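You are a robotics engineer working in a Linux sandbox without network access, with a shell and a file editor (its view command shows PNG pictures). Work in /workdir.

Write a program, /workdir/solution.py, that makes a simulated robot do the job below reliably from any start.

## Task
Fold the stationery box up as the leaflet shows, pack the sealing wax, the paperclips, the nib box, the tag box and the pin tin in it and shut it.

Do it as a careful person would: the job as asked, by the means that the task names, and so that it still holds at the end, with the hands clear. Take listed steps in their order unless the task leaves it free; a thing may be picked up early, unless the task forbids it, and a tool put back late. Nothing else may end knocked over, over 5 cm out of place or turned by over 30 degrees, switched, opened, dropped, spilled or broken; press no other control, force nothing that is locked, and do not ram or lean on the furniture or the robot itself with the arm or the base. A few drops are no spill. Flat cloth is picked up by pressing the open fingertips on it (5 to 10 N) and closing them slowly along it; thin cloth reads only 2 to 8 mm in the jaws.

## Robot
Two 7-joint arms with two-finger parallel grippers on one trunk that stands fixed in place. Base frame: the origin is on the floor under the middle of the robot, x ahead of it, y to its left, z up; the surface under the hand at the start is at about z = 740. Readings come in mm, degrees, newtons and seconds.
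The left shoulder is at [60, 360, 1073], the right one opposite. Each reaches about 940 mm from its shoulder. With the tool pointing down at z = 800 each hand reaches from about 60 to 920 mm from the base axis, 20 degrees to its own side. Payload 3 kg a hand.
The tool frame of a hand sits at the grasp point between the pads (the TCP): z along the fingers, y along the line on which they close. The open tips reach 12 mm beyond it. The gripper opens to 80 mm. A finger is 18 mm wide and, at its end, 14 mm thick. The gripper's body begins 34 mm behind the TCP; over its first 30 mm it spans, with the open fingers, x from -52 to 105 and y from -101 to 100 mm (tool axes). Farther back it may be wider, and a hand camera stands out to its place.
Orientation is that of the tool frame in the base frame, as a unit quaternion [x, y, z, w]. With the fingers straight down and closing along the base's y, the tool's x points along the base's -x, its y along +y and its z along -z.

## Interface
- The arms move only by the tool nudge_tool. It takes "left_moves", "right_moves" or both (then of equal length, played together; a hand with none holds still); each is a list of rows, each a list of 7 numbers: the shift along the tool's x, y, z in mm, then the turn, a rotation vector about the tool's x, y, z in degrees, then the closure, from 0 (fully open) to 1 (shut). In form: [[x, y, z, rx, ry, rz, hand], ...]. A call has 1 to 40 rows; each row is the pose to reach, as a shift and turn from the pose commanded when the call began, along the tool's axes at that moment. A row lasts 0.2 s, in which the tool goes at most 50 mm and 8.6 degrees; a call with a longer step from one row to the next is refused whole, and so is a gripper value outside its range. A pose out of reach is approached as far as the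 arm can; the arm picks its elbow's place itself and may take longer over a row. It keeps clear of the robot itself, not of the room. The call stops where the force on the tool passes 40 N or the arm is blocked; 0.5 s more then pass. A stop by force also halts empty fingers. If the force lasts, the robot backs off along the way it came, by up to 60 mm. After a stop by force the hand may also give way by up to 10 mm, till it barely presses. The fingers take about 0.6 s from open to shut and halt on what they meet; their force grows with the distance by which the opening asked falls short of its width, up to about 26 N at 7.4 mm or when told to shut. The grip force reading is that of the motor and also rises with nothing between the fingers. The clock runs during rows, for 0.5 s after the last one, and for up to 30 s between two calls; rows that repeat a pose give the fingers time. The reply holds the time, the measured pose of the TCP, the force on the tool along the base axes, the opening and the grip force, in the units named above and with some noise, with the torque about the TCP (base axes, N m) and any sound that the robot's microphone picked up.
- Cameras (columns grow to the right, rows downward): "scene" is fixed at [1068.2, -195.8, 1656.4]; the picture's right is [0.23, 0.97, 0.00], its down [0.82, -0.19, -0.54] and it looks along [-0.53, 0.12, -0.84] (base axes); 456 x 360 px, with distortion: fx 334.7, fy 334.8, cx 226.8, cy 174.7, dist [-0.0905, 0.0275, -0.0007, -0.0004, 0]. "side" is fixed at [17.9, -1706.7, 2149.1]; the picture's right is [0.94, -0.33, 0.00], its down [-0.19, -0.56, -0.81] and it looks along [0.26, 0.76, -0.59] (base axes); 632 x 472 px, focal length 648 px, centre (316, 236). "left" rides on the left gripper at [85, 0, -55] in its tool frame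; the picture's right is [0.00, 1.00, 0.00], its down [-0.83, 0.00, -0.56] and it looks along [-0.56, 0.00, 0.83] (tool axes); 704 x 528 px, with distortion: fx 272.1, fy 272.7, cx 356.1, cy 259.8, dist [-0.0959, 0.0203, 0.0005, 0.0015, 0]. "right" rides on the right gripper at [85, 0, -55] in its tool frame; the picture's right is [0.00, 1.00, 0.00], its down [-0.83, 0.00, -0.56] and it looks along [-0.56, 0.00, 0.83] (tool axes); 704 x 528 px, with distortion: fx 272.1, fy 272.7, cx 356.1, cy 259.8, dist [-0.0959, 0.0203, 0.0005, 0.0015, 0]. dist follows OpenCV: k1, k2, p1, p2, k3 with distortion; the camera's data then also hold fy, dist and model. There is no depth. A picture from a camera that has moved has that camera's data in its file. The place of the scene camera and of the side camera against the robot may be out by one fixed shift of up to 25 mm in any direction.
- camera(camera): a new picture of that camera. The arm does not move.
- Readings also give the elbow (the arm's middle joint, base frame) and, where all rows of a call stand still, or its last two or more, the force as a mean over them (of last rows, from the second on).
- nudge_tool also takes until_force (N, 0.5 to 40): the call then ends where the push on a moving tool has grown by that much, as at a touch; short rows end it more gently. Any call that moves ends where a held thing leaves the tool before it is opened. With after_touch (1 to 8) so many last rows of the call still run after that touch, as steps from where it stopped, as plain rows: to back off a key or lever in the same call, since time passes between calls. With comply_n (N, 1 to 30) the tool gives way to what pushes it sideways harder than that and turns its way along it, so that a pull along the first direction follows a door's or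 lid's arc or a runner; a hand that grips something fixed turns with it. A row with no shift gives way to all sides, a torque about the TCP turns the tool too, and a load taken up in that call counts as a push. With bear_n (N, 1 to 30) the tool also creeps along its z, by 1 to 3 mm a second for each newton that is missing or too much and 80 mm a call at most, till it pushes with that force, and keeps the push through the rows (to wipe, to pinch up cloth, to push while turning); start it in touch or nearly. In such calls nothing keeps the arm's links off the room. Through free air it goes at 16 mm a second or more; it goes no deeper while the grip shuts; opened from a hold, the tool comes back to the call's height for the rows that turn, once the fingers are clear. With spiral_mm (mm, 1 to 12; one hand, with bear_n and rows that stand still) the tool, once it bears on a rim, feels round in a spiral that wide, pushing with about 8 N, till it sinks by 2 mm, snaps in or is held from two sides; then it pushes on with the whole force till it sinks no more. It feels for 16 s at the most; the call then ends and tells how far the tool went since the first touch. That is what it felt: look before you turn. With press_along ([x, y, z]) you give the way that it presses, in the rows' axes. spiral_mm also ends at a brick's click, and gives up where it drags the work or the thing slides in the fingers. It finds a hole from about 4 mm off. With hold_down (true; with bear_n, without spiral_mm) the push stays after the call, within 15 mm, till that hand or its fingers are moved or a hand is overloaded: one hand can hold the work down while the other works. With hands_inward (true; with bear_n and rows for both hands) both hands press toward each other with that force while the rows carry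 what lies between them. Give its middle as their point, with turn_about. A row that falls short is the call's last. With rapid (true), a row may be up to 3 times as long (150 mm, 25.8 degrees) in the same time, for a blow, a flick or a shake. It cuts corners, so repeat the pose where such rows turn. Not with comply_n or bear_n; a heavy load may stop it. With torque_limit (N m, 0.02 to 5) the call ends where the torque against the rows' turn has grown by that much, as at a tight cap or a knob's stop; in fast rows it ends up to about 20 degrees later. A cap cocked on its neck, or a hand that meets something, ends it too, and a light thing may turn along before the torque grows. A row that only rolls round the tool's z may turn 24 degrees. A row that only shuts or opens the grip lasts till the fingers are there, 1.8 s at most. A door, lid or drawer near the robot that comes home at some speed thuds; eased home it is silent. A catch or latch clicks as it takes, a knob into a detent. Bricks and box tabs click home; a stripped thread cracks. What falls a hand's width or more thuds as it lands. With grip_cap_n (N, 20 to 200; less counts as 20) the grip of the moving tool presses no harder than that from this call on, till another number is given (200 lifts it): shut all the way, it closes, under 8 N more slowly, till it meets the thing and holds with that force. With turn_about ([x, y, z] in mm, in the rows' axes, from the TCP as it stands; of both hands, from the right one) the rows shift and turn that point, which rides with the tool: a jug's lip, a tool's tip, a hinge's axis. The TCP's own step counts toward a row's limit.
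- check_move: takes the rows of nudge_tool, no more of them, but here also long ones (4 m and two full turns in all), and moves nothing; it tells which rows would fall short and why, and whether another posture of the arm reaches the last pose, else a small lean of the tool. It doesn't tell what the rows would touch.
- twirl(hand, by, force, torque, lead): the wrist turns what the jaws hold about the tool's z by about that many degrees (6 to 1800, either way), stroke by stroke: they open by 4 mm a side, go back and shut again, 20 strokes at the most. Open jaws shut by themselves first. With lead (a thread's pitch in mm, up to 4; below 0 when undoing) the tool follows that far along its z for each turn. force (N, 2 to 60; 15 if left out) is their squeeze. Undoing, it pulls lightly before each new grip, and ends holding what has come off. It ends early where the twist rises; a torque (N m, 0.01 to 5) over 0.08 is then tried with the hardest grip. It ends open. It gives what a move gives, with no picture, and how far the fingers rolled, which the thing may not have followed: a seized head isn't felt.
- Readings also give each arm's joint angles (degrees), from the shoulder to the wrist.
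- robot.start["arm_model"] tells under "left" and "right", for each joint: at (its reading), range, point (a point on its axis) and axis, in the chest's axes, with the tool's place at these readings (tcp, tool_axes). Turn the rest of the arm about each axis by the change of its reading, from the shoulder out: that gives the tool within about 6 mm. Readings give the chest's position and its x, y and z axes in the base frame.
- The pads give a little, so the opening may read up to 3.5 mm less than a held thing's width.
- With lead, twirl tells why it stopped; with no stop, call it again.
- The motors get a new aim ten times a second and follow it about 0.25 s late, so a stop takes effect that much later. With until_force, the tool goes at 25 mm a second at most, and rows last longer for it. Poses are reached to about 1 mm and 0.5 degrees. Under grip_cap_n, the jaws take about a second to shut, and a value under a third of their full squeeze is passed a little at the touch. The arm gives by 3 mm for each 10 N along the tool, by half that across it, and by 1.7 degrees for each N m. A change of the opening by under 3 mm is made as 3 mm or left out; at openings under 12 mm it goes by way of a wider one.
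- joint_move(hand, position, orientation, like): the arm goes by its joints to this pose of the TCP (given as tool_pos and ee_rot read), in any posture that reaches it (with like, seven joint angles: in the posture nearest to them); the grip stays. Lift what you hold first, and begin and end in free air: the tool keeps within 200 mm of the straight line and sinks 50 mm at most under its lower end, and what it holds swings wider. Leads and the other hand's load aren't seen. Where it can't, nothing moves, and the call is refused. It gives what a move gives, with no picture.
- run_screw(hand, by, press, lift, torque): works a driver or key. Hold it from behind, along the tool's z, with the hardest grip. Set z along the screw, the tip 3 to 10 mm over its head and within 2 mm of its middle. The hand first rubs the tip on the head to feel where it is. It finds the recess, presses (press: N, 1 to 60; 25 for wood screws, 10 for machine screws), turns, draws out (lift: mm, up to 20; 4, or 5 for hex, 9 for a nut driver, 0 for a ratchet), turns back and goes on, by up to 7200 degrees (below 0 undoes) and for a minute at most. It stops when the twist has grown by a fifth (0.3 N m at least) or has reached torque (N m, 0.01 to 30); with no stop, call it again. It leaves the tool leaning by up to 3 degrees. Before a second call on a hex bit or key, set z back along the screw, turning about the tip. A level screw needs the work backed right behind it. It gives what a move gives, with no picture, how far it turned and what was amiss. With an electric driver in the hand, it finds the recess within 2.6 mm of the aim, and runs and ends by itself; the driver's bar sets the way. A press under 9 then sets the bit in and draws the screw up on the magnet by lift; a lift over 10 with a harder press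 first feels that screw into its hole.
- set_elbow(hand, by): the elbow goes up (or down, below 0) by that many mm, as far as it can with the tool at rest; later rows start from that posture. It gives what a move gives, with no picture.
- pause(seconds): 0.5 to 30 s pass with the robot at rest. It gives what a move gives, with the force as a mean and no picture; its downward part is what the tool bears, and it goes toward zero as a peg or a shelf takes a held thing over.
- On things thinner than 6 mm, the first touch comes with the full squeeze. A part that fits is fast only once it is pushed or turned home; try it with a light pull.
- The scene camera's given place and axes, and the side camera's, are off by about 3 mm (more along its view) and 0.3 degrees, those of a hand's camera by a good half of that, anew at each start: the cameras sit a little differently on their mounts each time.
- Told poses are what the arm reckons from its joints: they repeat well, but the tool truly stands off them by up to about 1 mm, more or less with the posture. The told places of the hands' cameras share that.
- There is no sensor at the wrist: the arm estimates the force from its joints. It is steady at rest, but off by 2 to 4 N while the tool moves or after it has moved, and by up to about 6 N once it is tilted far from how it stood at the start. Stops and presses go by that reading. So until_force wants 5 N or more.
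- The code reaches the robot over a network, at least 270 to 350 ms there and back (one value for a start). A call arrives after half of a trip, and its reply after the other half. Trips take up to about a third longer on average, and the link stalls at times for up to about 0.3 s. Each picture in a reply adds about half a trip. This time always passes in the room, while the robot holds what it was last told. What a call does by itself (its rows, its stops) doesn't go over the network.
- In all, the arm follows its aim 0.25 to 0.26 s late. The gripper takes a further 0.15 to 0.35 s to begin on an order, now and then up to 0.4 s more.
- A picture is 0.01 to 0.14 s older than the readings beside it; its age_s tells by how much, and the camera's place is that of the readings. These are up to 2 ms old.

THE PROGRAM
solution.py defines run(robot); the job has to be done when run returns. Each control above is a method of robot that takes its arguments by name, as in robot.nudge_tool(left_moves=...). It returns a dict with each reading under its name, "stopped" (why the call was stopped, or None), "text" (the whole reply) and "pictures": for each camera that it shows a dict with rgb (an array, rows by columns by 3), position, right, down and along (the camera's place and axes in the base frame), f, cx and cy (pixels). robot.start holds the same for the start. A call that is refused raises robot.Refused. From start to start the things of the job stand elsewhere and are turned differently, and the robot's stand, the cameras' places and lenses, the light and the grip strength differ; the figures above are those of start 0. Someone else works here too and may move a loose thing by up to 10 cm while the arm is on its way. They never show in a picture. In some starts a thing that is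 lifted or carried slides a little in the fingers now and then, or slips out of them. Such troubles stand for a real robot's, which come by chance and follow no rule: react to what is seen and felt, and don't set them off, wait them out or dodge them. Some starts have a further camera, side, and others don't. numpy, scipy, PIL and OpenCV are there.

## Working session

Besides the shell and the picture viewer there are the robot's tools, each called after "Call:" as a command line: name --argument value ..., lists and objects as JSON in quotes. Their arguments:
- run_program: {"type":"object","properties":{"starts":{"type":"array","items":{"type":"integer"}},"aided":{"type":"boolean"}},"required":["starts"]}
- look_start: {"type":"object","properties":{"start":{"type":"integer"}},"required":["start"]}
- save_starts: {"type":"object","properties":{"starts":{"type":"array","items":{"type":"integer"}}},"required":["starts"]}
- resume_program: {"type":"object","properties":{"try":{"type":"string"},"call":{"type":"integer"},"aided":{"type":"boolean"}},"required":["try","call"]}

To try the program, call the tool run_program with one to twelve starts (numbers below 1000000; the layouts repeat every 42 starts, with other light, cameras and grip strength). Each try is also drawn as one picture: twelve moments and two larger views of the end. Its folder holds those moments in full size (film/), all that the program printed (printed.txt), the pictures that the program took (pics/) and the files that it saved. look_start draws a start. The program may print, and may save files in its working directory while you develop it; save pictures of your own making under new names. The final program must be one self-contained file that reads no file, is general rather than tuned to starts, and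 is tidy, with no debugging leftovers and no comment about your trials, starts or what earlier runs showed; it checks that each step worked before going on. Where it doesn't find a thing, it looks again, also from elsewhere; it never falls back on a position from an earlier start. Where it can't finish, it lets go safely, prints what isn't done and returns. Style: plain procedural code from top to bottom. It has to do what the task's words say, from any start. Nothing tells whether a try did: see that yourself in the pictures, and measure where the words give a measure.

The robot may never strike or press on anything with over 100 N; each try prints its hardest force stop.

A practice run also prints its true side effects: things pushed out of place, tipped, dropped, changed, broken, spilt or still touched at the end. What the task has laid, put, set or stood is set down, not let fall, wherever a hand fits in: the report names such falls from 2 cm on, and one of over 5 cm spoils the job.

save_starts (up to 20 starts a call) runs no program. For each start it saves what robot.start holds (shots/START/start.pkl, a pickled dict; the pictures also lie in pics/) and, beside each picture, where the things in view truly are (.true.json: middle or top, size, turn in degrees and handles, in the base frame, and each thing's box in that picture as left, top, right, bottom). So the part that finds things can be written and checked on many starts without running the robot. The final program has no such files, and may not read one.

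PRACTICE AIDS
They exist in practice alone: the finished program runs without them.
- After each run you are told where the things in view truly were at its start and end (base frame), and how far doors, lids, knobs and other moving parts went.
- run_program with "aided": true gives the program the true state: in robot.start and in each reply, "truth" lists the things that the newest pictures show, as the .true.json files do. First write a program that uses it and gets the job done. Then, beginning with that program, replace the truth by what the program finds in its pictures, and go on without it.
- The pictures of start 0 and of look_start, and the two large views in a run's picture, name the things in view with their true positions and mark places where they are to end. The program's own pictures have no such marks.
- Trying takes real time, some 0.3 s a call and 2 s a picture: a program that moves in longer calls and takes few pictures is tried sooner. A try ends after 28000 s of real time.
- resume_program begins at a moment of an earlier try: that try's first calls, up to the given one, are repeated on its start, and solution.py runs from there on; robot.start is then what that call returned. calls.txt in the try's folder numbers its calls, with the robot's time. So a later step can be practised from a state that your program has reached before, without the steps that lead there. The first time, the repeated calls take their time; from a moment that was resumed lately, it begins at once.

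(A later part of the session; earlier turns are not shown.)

View /workdir/pics/m11.png

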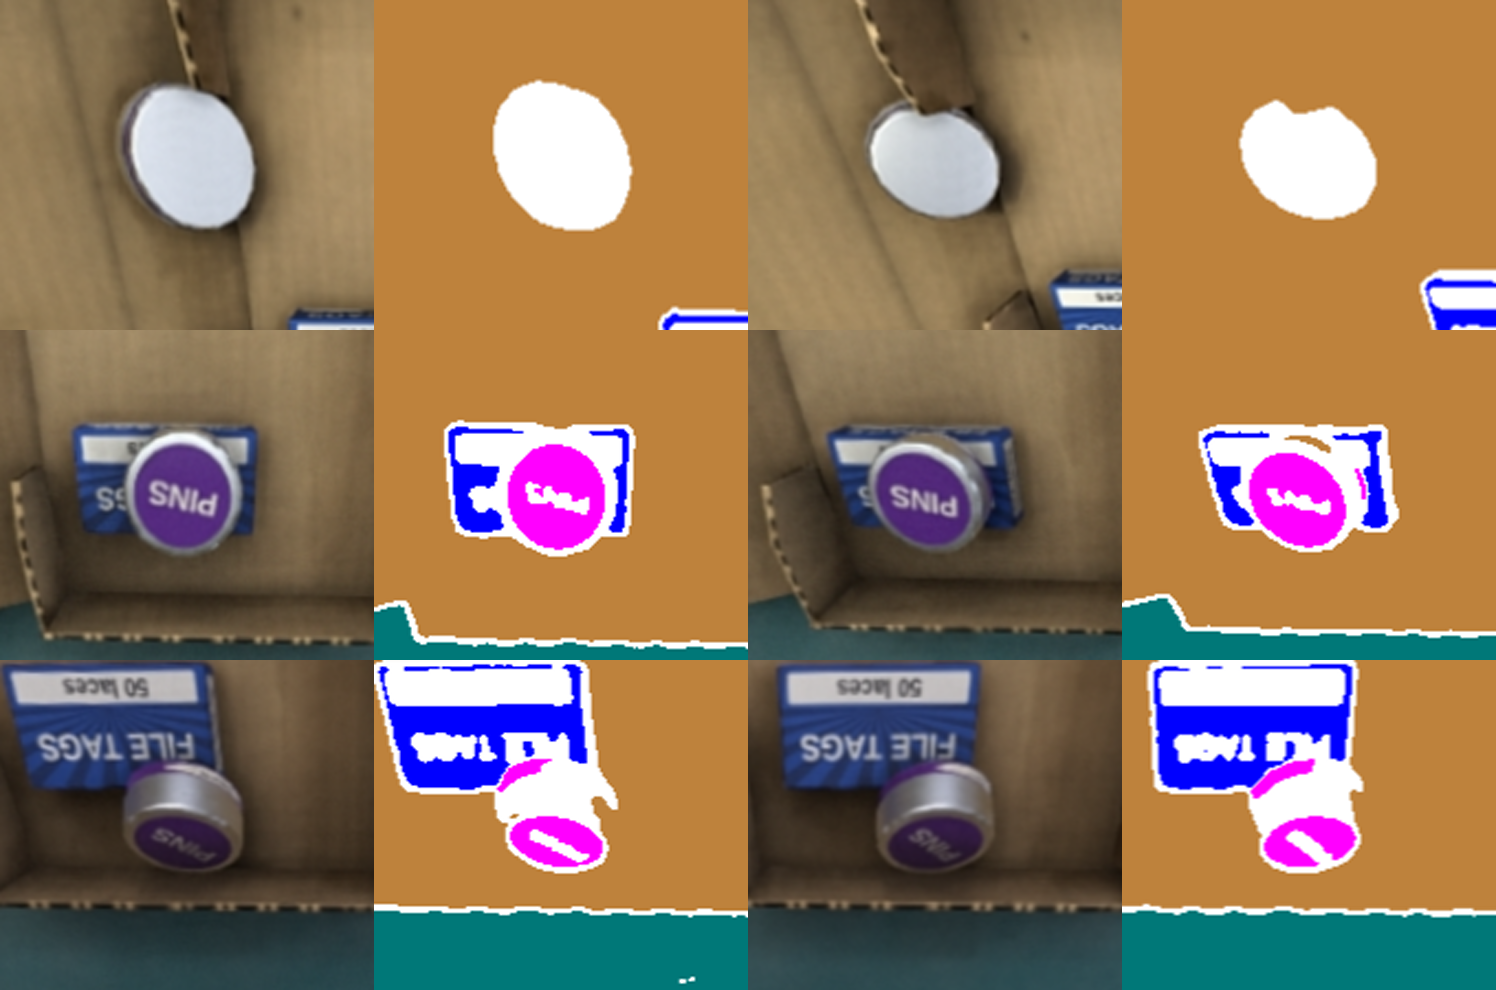

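```bash
cd /workdir && ls src && wc -l src/*
```

```text
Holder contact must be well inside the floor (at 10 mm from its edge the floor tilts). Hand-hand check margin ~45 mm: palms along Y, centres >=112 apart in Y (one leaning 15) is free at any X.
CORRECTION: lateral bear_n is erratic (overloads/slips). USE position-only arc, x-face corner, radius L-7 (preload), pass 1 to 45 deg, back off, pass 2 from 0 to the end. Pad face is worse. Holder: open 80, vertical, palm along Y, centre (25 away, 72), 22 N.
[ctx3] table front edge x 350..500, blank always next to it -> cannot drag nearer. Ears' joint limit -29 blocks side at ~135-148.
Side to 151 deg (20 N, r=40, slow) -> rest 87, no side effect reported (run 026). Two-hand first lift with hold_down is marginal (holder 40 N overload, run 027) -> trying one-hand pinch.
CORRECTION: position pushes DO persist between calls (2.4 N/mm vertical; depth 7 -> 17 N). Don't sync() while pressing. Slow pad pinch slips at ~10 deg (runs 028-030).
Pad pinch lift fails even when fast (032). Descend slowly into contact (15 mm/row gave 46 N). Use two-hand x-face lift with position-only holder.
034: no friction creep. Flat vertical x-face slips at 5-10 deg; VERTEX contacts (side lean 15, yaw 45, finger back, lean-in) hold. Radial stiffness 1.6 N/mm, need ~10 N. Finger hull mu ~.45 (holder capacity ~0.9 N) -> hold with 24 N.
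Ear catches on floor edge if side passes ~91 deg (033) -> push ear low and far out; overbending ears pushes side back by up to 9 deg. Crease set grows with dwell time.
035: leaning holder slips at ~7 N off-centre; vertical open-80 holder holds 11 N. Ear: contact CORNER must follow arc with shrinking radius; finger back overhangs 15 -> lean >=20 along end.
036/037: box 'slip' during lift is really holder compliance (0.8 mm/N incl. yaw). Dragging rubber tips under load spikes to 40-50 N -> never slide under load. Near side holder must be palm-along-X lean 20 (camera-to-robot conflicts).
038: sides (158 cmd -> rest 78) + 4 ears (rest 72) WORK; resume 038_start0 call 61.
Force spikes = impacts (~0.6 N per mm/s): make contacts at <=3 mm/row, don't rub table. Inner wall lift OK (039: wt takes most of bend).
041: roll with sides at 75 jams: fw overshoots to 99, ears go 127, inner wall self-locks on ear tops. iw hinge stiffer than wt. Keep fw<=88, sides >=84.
[ctx4] dwell>=5s gives rest=0.6*max.
10_model.py
20_vision.py
30_motion.py
40_things.py
45_blank.py
50_fold.py
60_pack.py
90_run.py
  176 src/10_model.py
  356 src/20_vision.py
  246 src/30_motion.py
  223 src/40_things.py
   68 src/45_blank.py
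  292 src/50_fold.py
  116 src/60_pack.py
   25 src/90_run.py
 1502 total
```

```bash
cd /workdir && cat src/10_model.py src/20_vision.py
```

```text
"""Folds the stationery box, packs the five things in it and shuts it.

The hand cameras find the table, the blank and the things. Things that lie in
the way are put aside and the blank is slid square in front of the robot. One
hand then holds the card while the other folds it. Card springs back, so each
crease is bent further than it is to stand. After every step both cameras
measure the box again, and a step that did not take is repeated.

Box frame: the origin is on the table under the middle of the box's floor, y
runs toward the lid and z up. Lengths are in mm, angles in degrees.
"""
from collections import namedtuple
from contextlib import suppress
from functools import partial
from itertools import product
from types import SimpleNamespace

import cv2
import numpy as np
from scipy import ndimage
from scipy.spatial import ConvexHull
from scipy.spatial.transform import Rotation

EX, EY, UP = np.eye(3)
SIDE_OF = {'left': 1, 'right': -1}
TABLE = 740.0
CARD = 2.8

# Hinge lines and panel lengths of the flat blank.
SIDE_X, SIDE_LENGTH = 96.5, 48.5
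EAR_Y = 78.1
WALL_Y, WALL_LENGTH = 81.5, 48.1
ROLL_WIDTH = 6.7
LID_LENGTH = 153.2
WING_X, WING_LENGTH = 92.0, 40.0
FLAP_Y, FLAP_LENGTH = 282.7, 40.3

# name: parent, a point of the hinge, the way out from the hinge, outline.
# Names that end in + or - are the mirrored panels at positive and negative x.
PANELS = {
    'floor': (None, (0, 0), (0, 1), [(96.5, -81.5), (96.5, 81.5)]),
    'front': ('floor', (0, -81.5), (0, -1), [(97, -81.5), (97, -129.7)]),
    'roll': ('front', (0, -129.7), (0, -1), [(95, -129.7), (95, -136.4)]),
    'inner': ('roll', (0, -136.4), (0, -1), [(94, -136.4), (91, -182.5)]),
    'back': ('floor', (0, 81.5), (0, 1), [(97, 81.5), (97, 129.5)]),
    'lid': ('back', (0, 129.5), (0, 1), [(92, 129.5), (92, 282.7)]),
    'flap': ('lid', (0, 282.7), (0, 1), [(87, 282.7), (75.5, 323)]),
    'side+': ('floor', (96.5, 0), (1, 0),
              [(96.5, -78.1), (145, -78.1), (145, 78.1), (96.5, 78.1)]),
    'front ear+': ('side+', (0, -78.1), (0, -1),
                   [(99, -78.1), (143, -78.1), (143, -119), (133, -138), (100, -138)]),
    'back ear+': ('side+', (0, 78.1), (0, 1),
                  [(99, 78.1), (143, 78.1), (143, 115), (133, 134), (100, 134)]),
    'tab+': ('inner', (0, -182.5), (0, -1),
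             [(35, -182.5), (71, -182.5), (70, -185.5), (36, -185.5)]),
    'wing+': ('lid', (92, 0), (1, 0),
              [(92, 136), (101, 139), (110, 146), (120, 158), (132, 180), (132, 261), (92, 276)]),
}

# name: length, width, height.
THINGS = {
    'sealing wax': (90, 40, 18),
    'paperclips': (60, 40, 20),
    'nib box': (55, 36, 18),
    'tag box': (70, 38, 18),
    'pin tin': (44, 44, 20),
}

# The hand in its own axes: a finger's corners from its pad, and the spans of palm and camera.
FINGER = ((9, 0, 12), (9, 14, 12), (10.5, 23, -17), (10.5, 26, -36), (10.5, 0, -36))
BLOCKS = (((-21, 21), (-101, 101), (-36, -60)), ((-52, 105), (-30, 30), (-49, -80)))

Pose = namedtuple('Pose', 'position axes width')
Grip = namedtuple('Grip', 'score room size pose')

job = SimpleNamespace()


class Trouble(Exception):
    """A step did not go as it should."""


class Slip(Trouble):
    """A move ended because the fingers lost their hold."""


# ---------------------------------------------------------------- geometry

def vec(*values):
    return np.array(values, float)


def unit(v):
    return v / np.linalg.norm(v)


def cos_sin(angle):
    return np.cos(np.radians(angle)), np.sin(np.radians(angle))


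def turn(axis, angle):
    return cv2.Rodrigues(np.radians(angle) * np.array(axis, float))[0]


def panel_name(kind, out):
    return kind + ('+' if out[0] > 0 else '-')


def all_panels():
    """The panels of the whole blank: name, parent, hinge point, hinge axis, corners."""
    panels = []
    for name, (parent, hinge, out, outline) in PANELS.items():
        paired = name.endswith('+')
        if not paired:
            outline = outline + [(-x, y) for x, y in outline]
        for sign, mark in ((1, '+'), (-1, '-'))[:1 + paired]:
            corners = np.array([(sign * x, y, z) for x, y in outline for z in (0, CARD)])
            panels.append((name.replace('+', mark), parent and parent.replace('+', mark),
                           vec(sign * hinge[0], hinge[1], CARD / 2),
                           np.cross(vec(sign * out[0], out[1], 0), UP), corners))
    return panels


BLANK = all_panels()


def frame_of(state):
    """The origin and axes of the box, or the middle and axes of a thing."""
    axes = turn(UP, state['yaw']) @ turn(EY, state.get('pitch', 0)) @ turn(EX, state.get('bank', 0))
    return vec(state['x'], state['y'], TABLE + state.get('z', 0)), axes


def in_base(state, points):
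    origin, axes = frame_of(state)
    return origin + np.array(points) @ axes.T


def in_box(points):
    origin, axes = frame_of(job.box)
    return (points - origin) @ axes


def solids_of(name, state):
    """The corners, in the base frame, of the convex solids that make up the box or a thing."""
    if name in THINGS:
        if name == 'pin tin':
            outline = [cos_sin(angle) for angle in range(0, 360, 15)]
        else:
            outline = [(1, 1), (1, -1), (-1, -1), (-1, 1)]
        return [in_base(state, [vec(x, y, z) * THINGS[name] / 2 for x, y in outline for z in (-1, 1)])]
    frames, solids = {None: frame_of(state)}, []
    for panel, parent, hinge, axis, corners in BLANK:
        origin, axes = frames[parent]
        folded = axes @ turn(axis, state.get(panel, 0))
        frames[panel] = origin + (axes - folded) @ hinge, folded
        solids.append(frames[panel][0] + corners @ folded.T)
    return solids


def hand_solids(pose):
    """The corners of the two fingers, the palm and the camera."""
    fingers = [[(front * x, side * (pose.width / 2 + y), z) for x, y, z in FINGER for front in (-1, 1)]
               for side in (-1, 1)]
    blocks = [list(product(*spans)) for spans in BLOCKS]
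    return [pose.position + np.array(solid) @ pose.axes.T for solid in fingers + blocks]


def room_between(solids, obstacles):
    """How far the solids keep at least from the obstacles' hulls; below 0 if they overlap."""
    def beyond(one, another):
        planes = another.equations
        return (one.points @ planes[:, :3].T + planes[:, 3]).min(axis=0).max()

    return min(max(beyond(hull, obstacle), beyond(obstacle, hull))
               for hull in map(ConvexHull, solids) for obstacle in obstacles)

# ------------------------------------------------------------------ vision

NEAREST = 10
BOX_STEPS = {'x': 8, 'y': 8, 'yaw': 3}
FLAT_STEPS = {'x': 6, 'y': 6, 'yaw': 14}
TUMBLED_STEPS = {**FLAT_STEPS, 'z': 6, 'pitch': 14, 'bank': 14}
CELL = 5
GRID = np.stack(np.meshgrid(np.arange(250., 1100, CELL), np.arange(-750., 950, CELL), TABLE,
                            indexing='ij'), -1)[:, :, 0]


def table_tint(tint):
    """The commonest colour among the teal pixels."""
    teal = tint[(tint[:, 0] < -0.1) & (tint[:, 1] > tint[:, 0] + 0.03)]
    if len(teal) < 1000:
        raise Trouble('the table is not in view')
    middle = np.median(teal, 0)
    for _ in range(5):
        middle = np.median(teal[np.linalg.norm(teal - middle, axis=1) < 0.15], 0)
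    return middle


def make_view(hand, picture, pose):
    """A hand camera's picture without distortion, sorted by colour relative to the table's."""
    lens = np.array([[picture['f'], 0, picture['cx']],
                     [0, picture.get('fy', picture['f']), picture['cy']], [0, 0, 1]])
    rgb = cv2.undistort(np.asarray(picture['rgb'], np.float32), lens,
                        np.array(picture.get('dist', np.zeros(5)), float))
    view = SimpleNamespace(hand=hand, lens=lens, shape=rgb.shape[:2], position=vec(*picture['position']),
                           axes=np.array([picture[key] for key in ('right', 'down', 'along')], float))
    view.clear = cv2.dilate(silhouette(view, hand_solids(pose)[:3]), None, iterations=7) == 0

    logs = np.log(cv2.GaussianBlur(rgb, (0, 0), 1) + 4)
    tint = logs[..., [0, 2]] - logs[..., [1]]
    if hand not in job.table_tint:
        job.table_tint[hand] = table_tint(tint[view.clear])
    red, blue = np.moveaxis(tint - job.table_tint[hand], -1, 0)
    colours = {
        'table': np.hypot(red, blue) < 0.15,
        'box': (abs(red - 0.68) < 0.23) & (blue + 0.53 * red < 0.13) & (blue + 2 * red > 0.62),
        'sealing wax': (red > 0.85) & (abs(blue + 0.07 * red) < 0.14),
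        'paperclips': (red < 0.25) & (blue < -0.17),
        'nib box': (red > 0.3) & (blue < -0.6) & (blue + 2 * red < 0.55),
        'tag box': (red < 0.25) & (blue > 0.3),
        'pin tin': (red > 0.45) & (blue > 0.25),
    }
    colours['bare'] = (~np.any(list(colours.values()), axis=0)
                       & ~ndimage.binary_dilation(colours['table'] | colours['box']))
    view.colours = {name: mask & view.clear for name, mask in colours.items()}
    balanced = (rgb + 4) / np.exp(np.insert(job.table_tint[hand], 1, 0))
    view.contrast = cv2.GaussianBlur(balanced, (0, 0), 0.7).std(axis=2)
    return view


def take_view(hand):
    return make_view(hand, job.robot.camera(camera=hand)['pictures'][hand], measured(hand))


def in_camera(view, points, state=None):
    """Base-frame points in a camera's axes. Keys (hand, 0..5) hold the error of its mount."""
    mount = [(state or {}).get((view.hand, k), job.mount.get((view.hand, k), 0.)) for k in range(6)]
    return ((points - view.position) @ view.axes.T - mount[:3]) @ turn(mount[3:], 0.1)


def pixels_of(view, seen):
    return seen[..., :2] / np.maximum(seen[..., 2:], NEAREST) * np.diag(view.lens)[:2] + view.lens[:2, 2]


def sample(image, pixels, order=0):
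    return ndimage.map_coordinates(image, [pixels[..., 1], pixels[..., 0]], order=order)


def fill(shape, outlines):
    mask = np.zeros(shape, np.uint8)
    for outline in outlines:
        cv2.fillConvexPoly(mask, cv2.convexHull(np.int32(np.round(outline * 16))), 1, shift=4)
    return mask


def parts_in_front(view, solids, state=None):
    """The solids' corners in the camera's axes, and for each solid the weights on them
    that give the corners of its part in front of the camera."""
    seen = in_camera(view, np.vstack(solids), state)
    depth, single, parts = seen[:, 2] - NEAREST, np.eye(len(seen)), []
    for own in np.split(np.arange(len(seen)), np.cumsum([len(solid) for solid in solids])[:-1]):
        front, behind = own[depth[own] > 0], own[depth[own] <= 0]
        cuts = [(depth[a] * single[b] - depth[b] * single[a]) / (depth[a] - depth[b])
                for a in front for b in behind]
        if len(front):
            parts.append(np.vstack([single[front], *cuts]))
    return seen, parts


def silhouette(view, solids, state=None):
    seen, parts = parts_in_front(view, solids, state) if solids else (None, [])
    return fill(view.shape, [pixels_of(view, part @ seen) for part in parts])


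def box_evidence(view):
    """1 where the picture surely shows card, -1 where it surely shows the table."""
    card, table = (cv2.erode(np.float32(view.colours[name]), None) for name in ('box', 'table'))
    return card - table


def others_than(name):
    return [solids_of(neighbour, state)[0] for neighbour, state in job.things.items()
            if neighbour != name]


def obstacles_to(name):
    """The other things and the panels that stand up."""
    return [ConvexHull(solid) for solid in others_than(name) + solids_of('box', job.box)
            if solid[:, 2].max() > TABLE + 9]


def thing_evidence(view, name, point):
    """How much each pixel speaks for a thing near the point; nothing where the box hides it."""
    screens = [solid for solid in solids_of('box', job.box)
               if np.prod((np.array([view.position, point]) - solid[0]) @ (solid[1] - solid[0])) < 0]
    bare = view.colours['bare']
    return np.float32(np.select(*zip(
        (silhouette(view, screens) > 0, 0),
        (view.colours[name], 1),
        (bare & (silhouette(view, others_than(name)) > 0), 0.1),
        (bare, 0.7),
        (view.colours['box'] | view.colours['table'], -1),
        (np.any(list(view.colours.values()), axis=0), -0.3))))


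def overlap(views, evidence, name, state):
    solids = solids_of(name, state)
    masks = [silhouette(view, solids) for view in views]
    return sum(cv2.mean(image, mask)[0] * cv2.countNonZero(mask)
               for image, mask in zip(evidence, masks))


def climb(score, guesses, steps, scales=(1, 0.5, 0.25)):
    """The state with the highest score that steps from any of the guesses lead to."""
    summits = []
    for state in guesses:
        best = score(state)
        for scale in scales:
            for _ in range(25):
                before = best
                for key, step in steps.items():
                    for change in (scale * step, -scale * step):
                        trial = {**state, key: state[key] + change}
                        value = score(trial)
                        if value > best + 2:
                            best, state = value, trial
                if best == before:
                    break
        summits.append(state)
    return max(summits, key=score)


def edge_matches(view, state, reach):
    """Points of the box's silhouette, each with the way to the nearest edge in the picture.

    Returns their weights on the panels' corners, their normals and the ways in pixels.
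    """
    solids = solids_of('box', state)
    seen, parts = parts_in_front(view, solids, state)
    weights, normals = [np.zeros((0, len(seen)))], [np.zeros((0, 2))]
    for part in parts:
        outline, depths = pixels_of(view, part @ seen), part @ seen[:, 2]
        hull = cv2.convexHull(np.float32(outline), returnPoints=False).ravel()
        for a, b in zip(hull, np.roll(hull, -1)):
            along = outline[b] - outline[a]
            shares = np.linspace(0, 1, int(np.linalg.norm(along) / 3) + 2)[1:-1, None]
            shares = shares[sample(view.clear.view(np.uint8), outline[a] + shares * along) > 0]
            rows = (1 - shares) / depths[a] * part[a] + shares / depths[b] * part[b]
            weights.append(rows / rows.sum(axis=1, keepdims=True))
            normals.append(np.tile(unit(vec(along[1], -along[0]) + 1e-9), (len(rows), 1)))
    weights, normals = np.vstack(weights), np.vstack(normals)
    points = pixels_of(view, weights @ seen)
    offsets = np.arange(-reach - 4, reach + 4.1, 0.5)
    lines = points[:, None] + offsets[:, None] * normals[:, None]
    card, table = (sample(view.colours[name].view(np.uint8), lines) for name in ('box', 'table'))
    fall = np.maximum(-np.gradient(sample(view.contrast, lines, 1), axis=1), 0)
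    strength = fall * np.roll(card, 5, 1) * np.roll(table, -7, 1) * (abs(offsets) <= reach)
    peak = offsets[np.argmax(strength / (reach + abs(offsets)), axis=1)]
    window = fall ** 2 * (abs(offsets - peak[:, None]) <= 1.5) + 1e-9
    ways = window @ offsets / window.sum(axis=1)
    covered = sample(silhouette(view, solids, state), points + 3 * normals)
    keep = (strength.max(axis=1) > 0.2) & (covered == 0)
    return weights[keep], normals[keep], ways[keep]


def along_normals(views, matches, state):
    corners = np.vstack(solids_of('box', state))
    return np.concatenate([
        (pixels_of(view, weights @ in_camera(view, corners, state)) * normals).sum(axis=1)
        for view, (weights, normals, _) in zip(views, matches)])


def fit_edges(views, state, spreads):
    """Fits the keys of spreads to the box's edges in the views; also tells how many points agree."""
    start, stiffness = state, 1 / np.array(list(spreads.values()), float) ** 2
    for reach in (8, 5, 3, 3):
        matches = [edge_matches(view, state, reach) for view in views]
        ways = np.concatenate([match[2] for match in matches])
        here = along_normals(views, matches, state)
        slopes = np.column_stack([
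            10 * (along_normals(views, matches, {**state, key: state[key] + 0.1}) - here)
            for key in spreads])
        gone = np.array([state[key] - start[key] for key in spreads])
        change = np.zeros(len(spreads))
        for _ in range(5):
            trusted = slopes.T / (1 + ((ways - slopes @ change) * 4 / reach) ** 2)
            change = np.linalg.solve(trusted @ slopes + np.diag(stiffness),
                                     trusted @ ways - stiffness * gone)
        state = {**state, **{key: state[key] + step for key, step in zip(spreads, change)}}
    return state, int((abs(ways - slopes @ change) < 1.5).sum())


def from_above(views, colour=None, height=0):
    """The cells of GRID at which some view shows the colour, or anything, at that height."""
    return np.any([sample(view.colours.get(colour, view.clear).view(np.uint8),
                          pixels_of(view, in_camera(view, GRID + height * UP)))
                   for view in views], axis=0)


def footprint(solids):
    cells = [((solid - GRID[0, 0]) / CELL)[:, 1::-1] for solid in solids]
    return fill(GRID.shape[:2], cells) > 0


def distance_to(cells):
    return CELL * ndimage.distance_transform_edt(~cells) if cells.any() else np.full(cells.shape, 1e3)


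def at_points(chart, points):
    """The values that a chart over GRID has under the points."""
    cells = (points - GRID[0, 0])[:, :2].T / CELL
    return ndimage.map_coordinates(chart, cells, order=1, mode='nearest')


def patches(cells):
    """The connected parts of the cells, largest first."""
    labels, _ = ndimage.label(cells)
    return [labels == k + 1 for k in np.argsort(-np.bincount(labels.ravel())[1:])[:6]]


def find_blank(views):
    """Finds the flat blank, and on its outline how the cameras sit on their mounts."""
    card = patches(ndimage.binary_opening(from_above(views, 'box'), iterations=4))
    if not card or card[0].sum() * CELL ** 2 < 60000:
        raise Trouble('the blank is not in view')
    points = GRID[card[0]]
    long_axis = np.linalg.eigh(np.cov(points.T))[1][:, -1]
    guesses = []
    for to_lid in (long_axis, -long_axis):
        x, y, _ = points.mean(axis=0) - 60 * to_lid
        guesses.append({'x': x, 'y': y, 'yaw': np.degrees(np.arctan2(-to_lid[0], to_lid[1]))})
    covering = partial(overlap, views, [box_evidence(view) for view in views], 'box')
    mount = {(hand, k): 0. for hand in SIDE_OF for k in range(6)}
    state, agreeing = fit_edges(views, {**climb(covering, guesses, BOX_STEPS), **mount},
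                                {**dict.fromkeys(BOX_STEPS, 20), **dict.fromkeys(mount, 0.5)})
    if agreeing < 500:
        raise Trouble('the outline of the blank is unclear')
    job.mount = {key: state.pop(key) for key in mount}
    job.box = state


def find_table(views):
    """Charts how far each cell is from the table's edge and from what stands on the table."""
    bare, blank = from_above(views, 'table'), distance_to(footprint(solids_of('box', job.box))) < 12
    flat = patches(ndimage.binary_opening(bare | blank, iterations=2))[0]
    top = footprint([GRID[ndimage.binary_opening(flat & bare)]])
    covered = top & from_above(views) & ~flat
    job.to_edge = distance_to(~top) - distance_to(top)
    job.to_obstacle = distance_to(ndimage.binary_propagation(
        distance_to(~covered) > 55, mask=ndimage.binary_opening(covered, iterations=4)))


def fit_thing(views, name, guesses, tumbled=False):
    """The state, near one of the guesses, in which the views show the thing; else None.

    If it may have tumbled, a tilted or higher state is taken where that explains the views better.
    """
    def propped(trial):
        sunk = solids_of(name, guesses[0])[0][:, 2].min() - solids_of(name, trial)[0][:, 2].min()
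        return {**trial, 'z': trial['z'] + max(sunk, 0)}

    evidence = [thing_evidence(view, name, frame_of(guesses[0])[0]) for view in views]
    covering, scales = partial(overlap, views, evidence, name), (1, 0.5, 0.25, 0.1)
    state = climb(covering, guesses, FLAT_STEPS, scales)
    if tumbled:
        tilts = [{**state, 'z': state['z'] + 18, 'pitch': pitch, 'bank': bank}
                 for pitch in (-45, 0, 45) for bank in (-60, 0, 60)]
        tilted = propped(climb(lambda trial: covering(propped(trial)), tilts, TUMBLED_STEPS, scales))
        job.dbg = covering(tilted) / max(covering(state), 1), tilted
        crowded = room_between(solids_of(name, state), obstacles_to(name)) < -4
        state = tilted if crowded or covering(tilted) > 1.07 * covering(state) else state
    least = 0.5 if name == 'pin tin' else 0.9
    coloured = overlap(views, [np.float32(image > least) for image in evidence], name, state)
    visible = overlap(views, [np.float32(image != 0) for image in evidence], name, state)
    return state if coloured > 0.15 * visible + 10 else None


def find_thing(views, name, tumbled):
    """Where the thing lies, or None. A tin that has turned over shows only bare metal."""
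    length, width, tall = THINGS[name]
    cells, free = length * width / CELL ** 2, (job.to_edge > 0) & (job.to_obstacle > 0)
    coloured = ndimage.binary_closing(from_above(views, name, tall) & free, iterations=2)
    spots = [patch for patch in patches(coloured)[:3] if patch.sum() > 0.12 * cells]
    if name == 'pin tin' and name in job.things:
        bare = ndimage.binary_opening(from_above(views, 'bare', tall), np.ones((5, 5)))
        spots += [patch for patch in patches(bare) if patch.sum() < 2.5 * cells and free[patch].all()]
    for patch in spots:
        x, y, _ = GRID[patch].mean(axis=0)
        z = tall / 2 + CARD * (footprint(solids_of('box', job.box))[patch].mean() > 0.5)
        state = fit_thing(views, name, [{'x': x, 'y': y, 'z': z, 'yaw': yaw} for yaw in (0, 60, 120)],
                          tumbled)
        if state:
            return state
    return None


def find_things(views, names, tumbled=False):
    """Notes where those of the things lie that the views show; returns the others."""
    found = {name: find_thing(views, name, tumbled) for name in names}
    job.things.update({name: state for name, state in found.items() if state})
    return [name for name in names if not found[name]]


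def measure_box(views, expected=None):
    """Fits the box's place, and the angles of the back wall and of the panels that have moved.

    A panel keeps its expected angle unless the silhouette speaks against that.
    """
    evidence = [box_evidence(view) for view in views]
    expected = expected or ({'back': job.box['back']} if 'back' in job.box else {})

    def score(state):
        surprise = sum(abs(state[panel] - angle) for panel, angle in expected.items())
        return overlap(views, evidence, 'box', state) - 3 * surprise

    guesses = [{**job.box, **{panel: part * angle for panel, angle in expected.items()}}
               for part in ((1, 0.6, 0.1) if expected else (1,))]
    panels = dict.fromkeys(expected, 12)
    spreads = {**dict.fromkeys(guesses[0], 1), **dict.fromkeys(BOX_STEPS, 5)}
    state, agreeing = max((fit_edges(views, climb(score, guesses, steps), spreads)
                           for steps in (panels, {**BOX_STEPS, **panels})), key=lambda fit: fit[1])
    if agreeing < 60:
        raise Trouble('the outline of the box is unclear')
    job.box = {**job.box, **{key: state[key] for key in (*BOX_STEPS, *panels)}}


def look(expected=None):
    """Measures the box with both cameras and returns their views."""
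    views = [take_view(hand) for hand in SIDE_OF]
    measure_box(views, expected)
    return views
```

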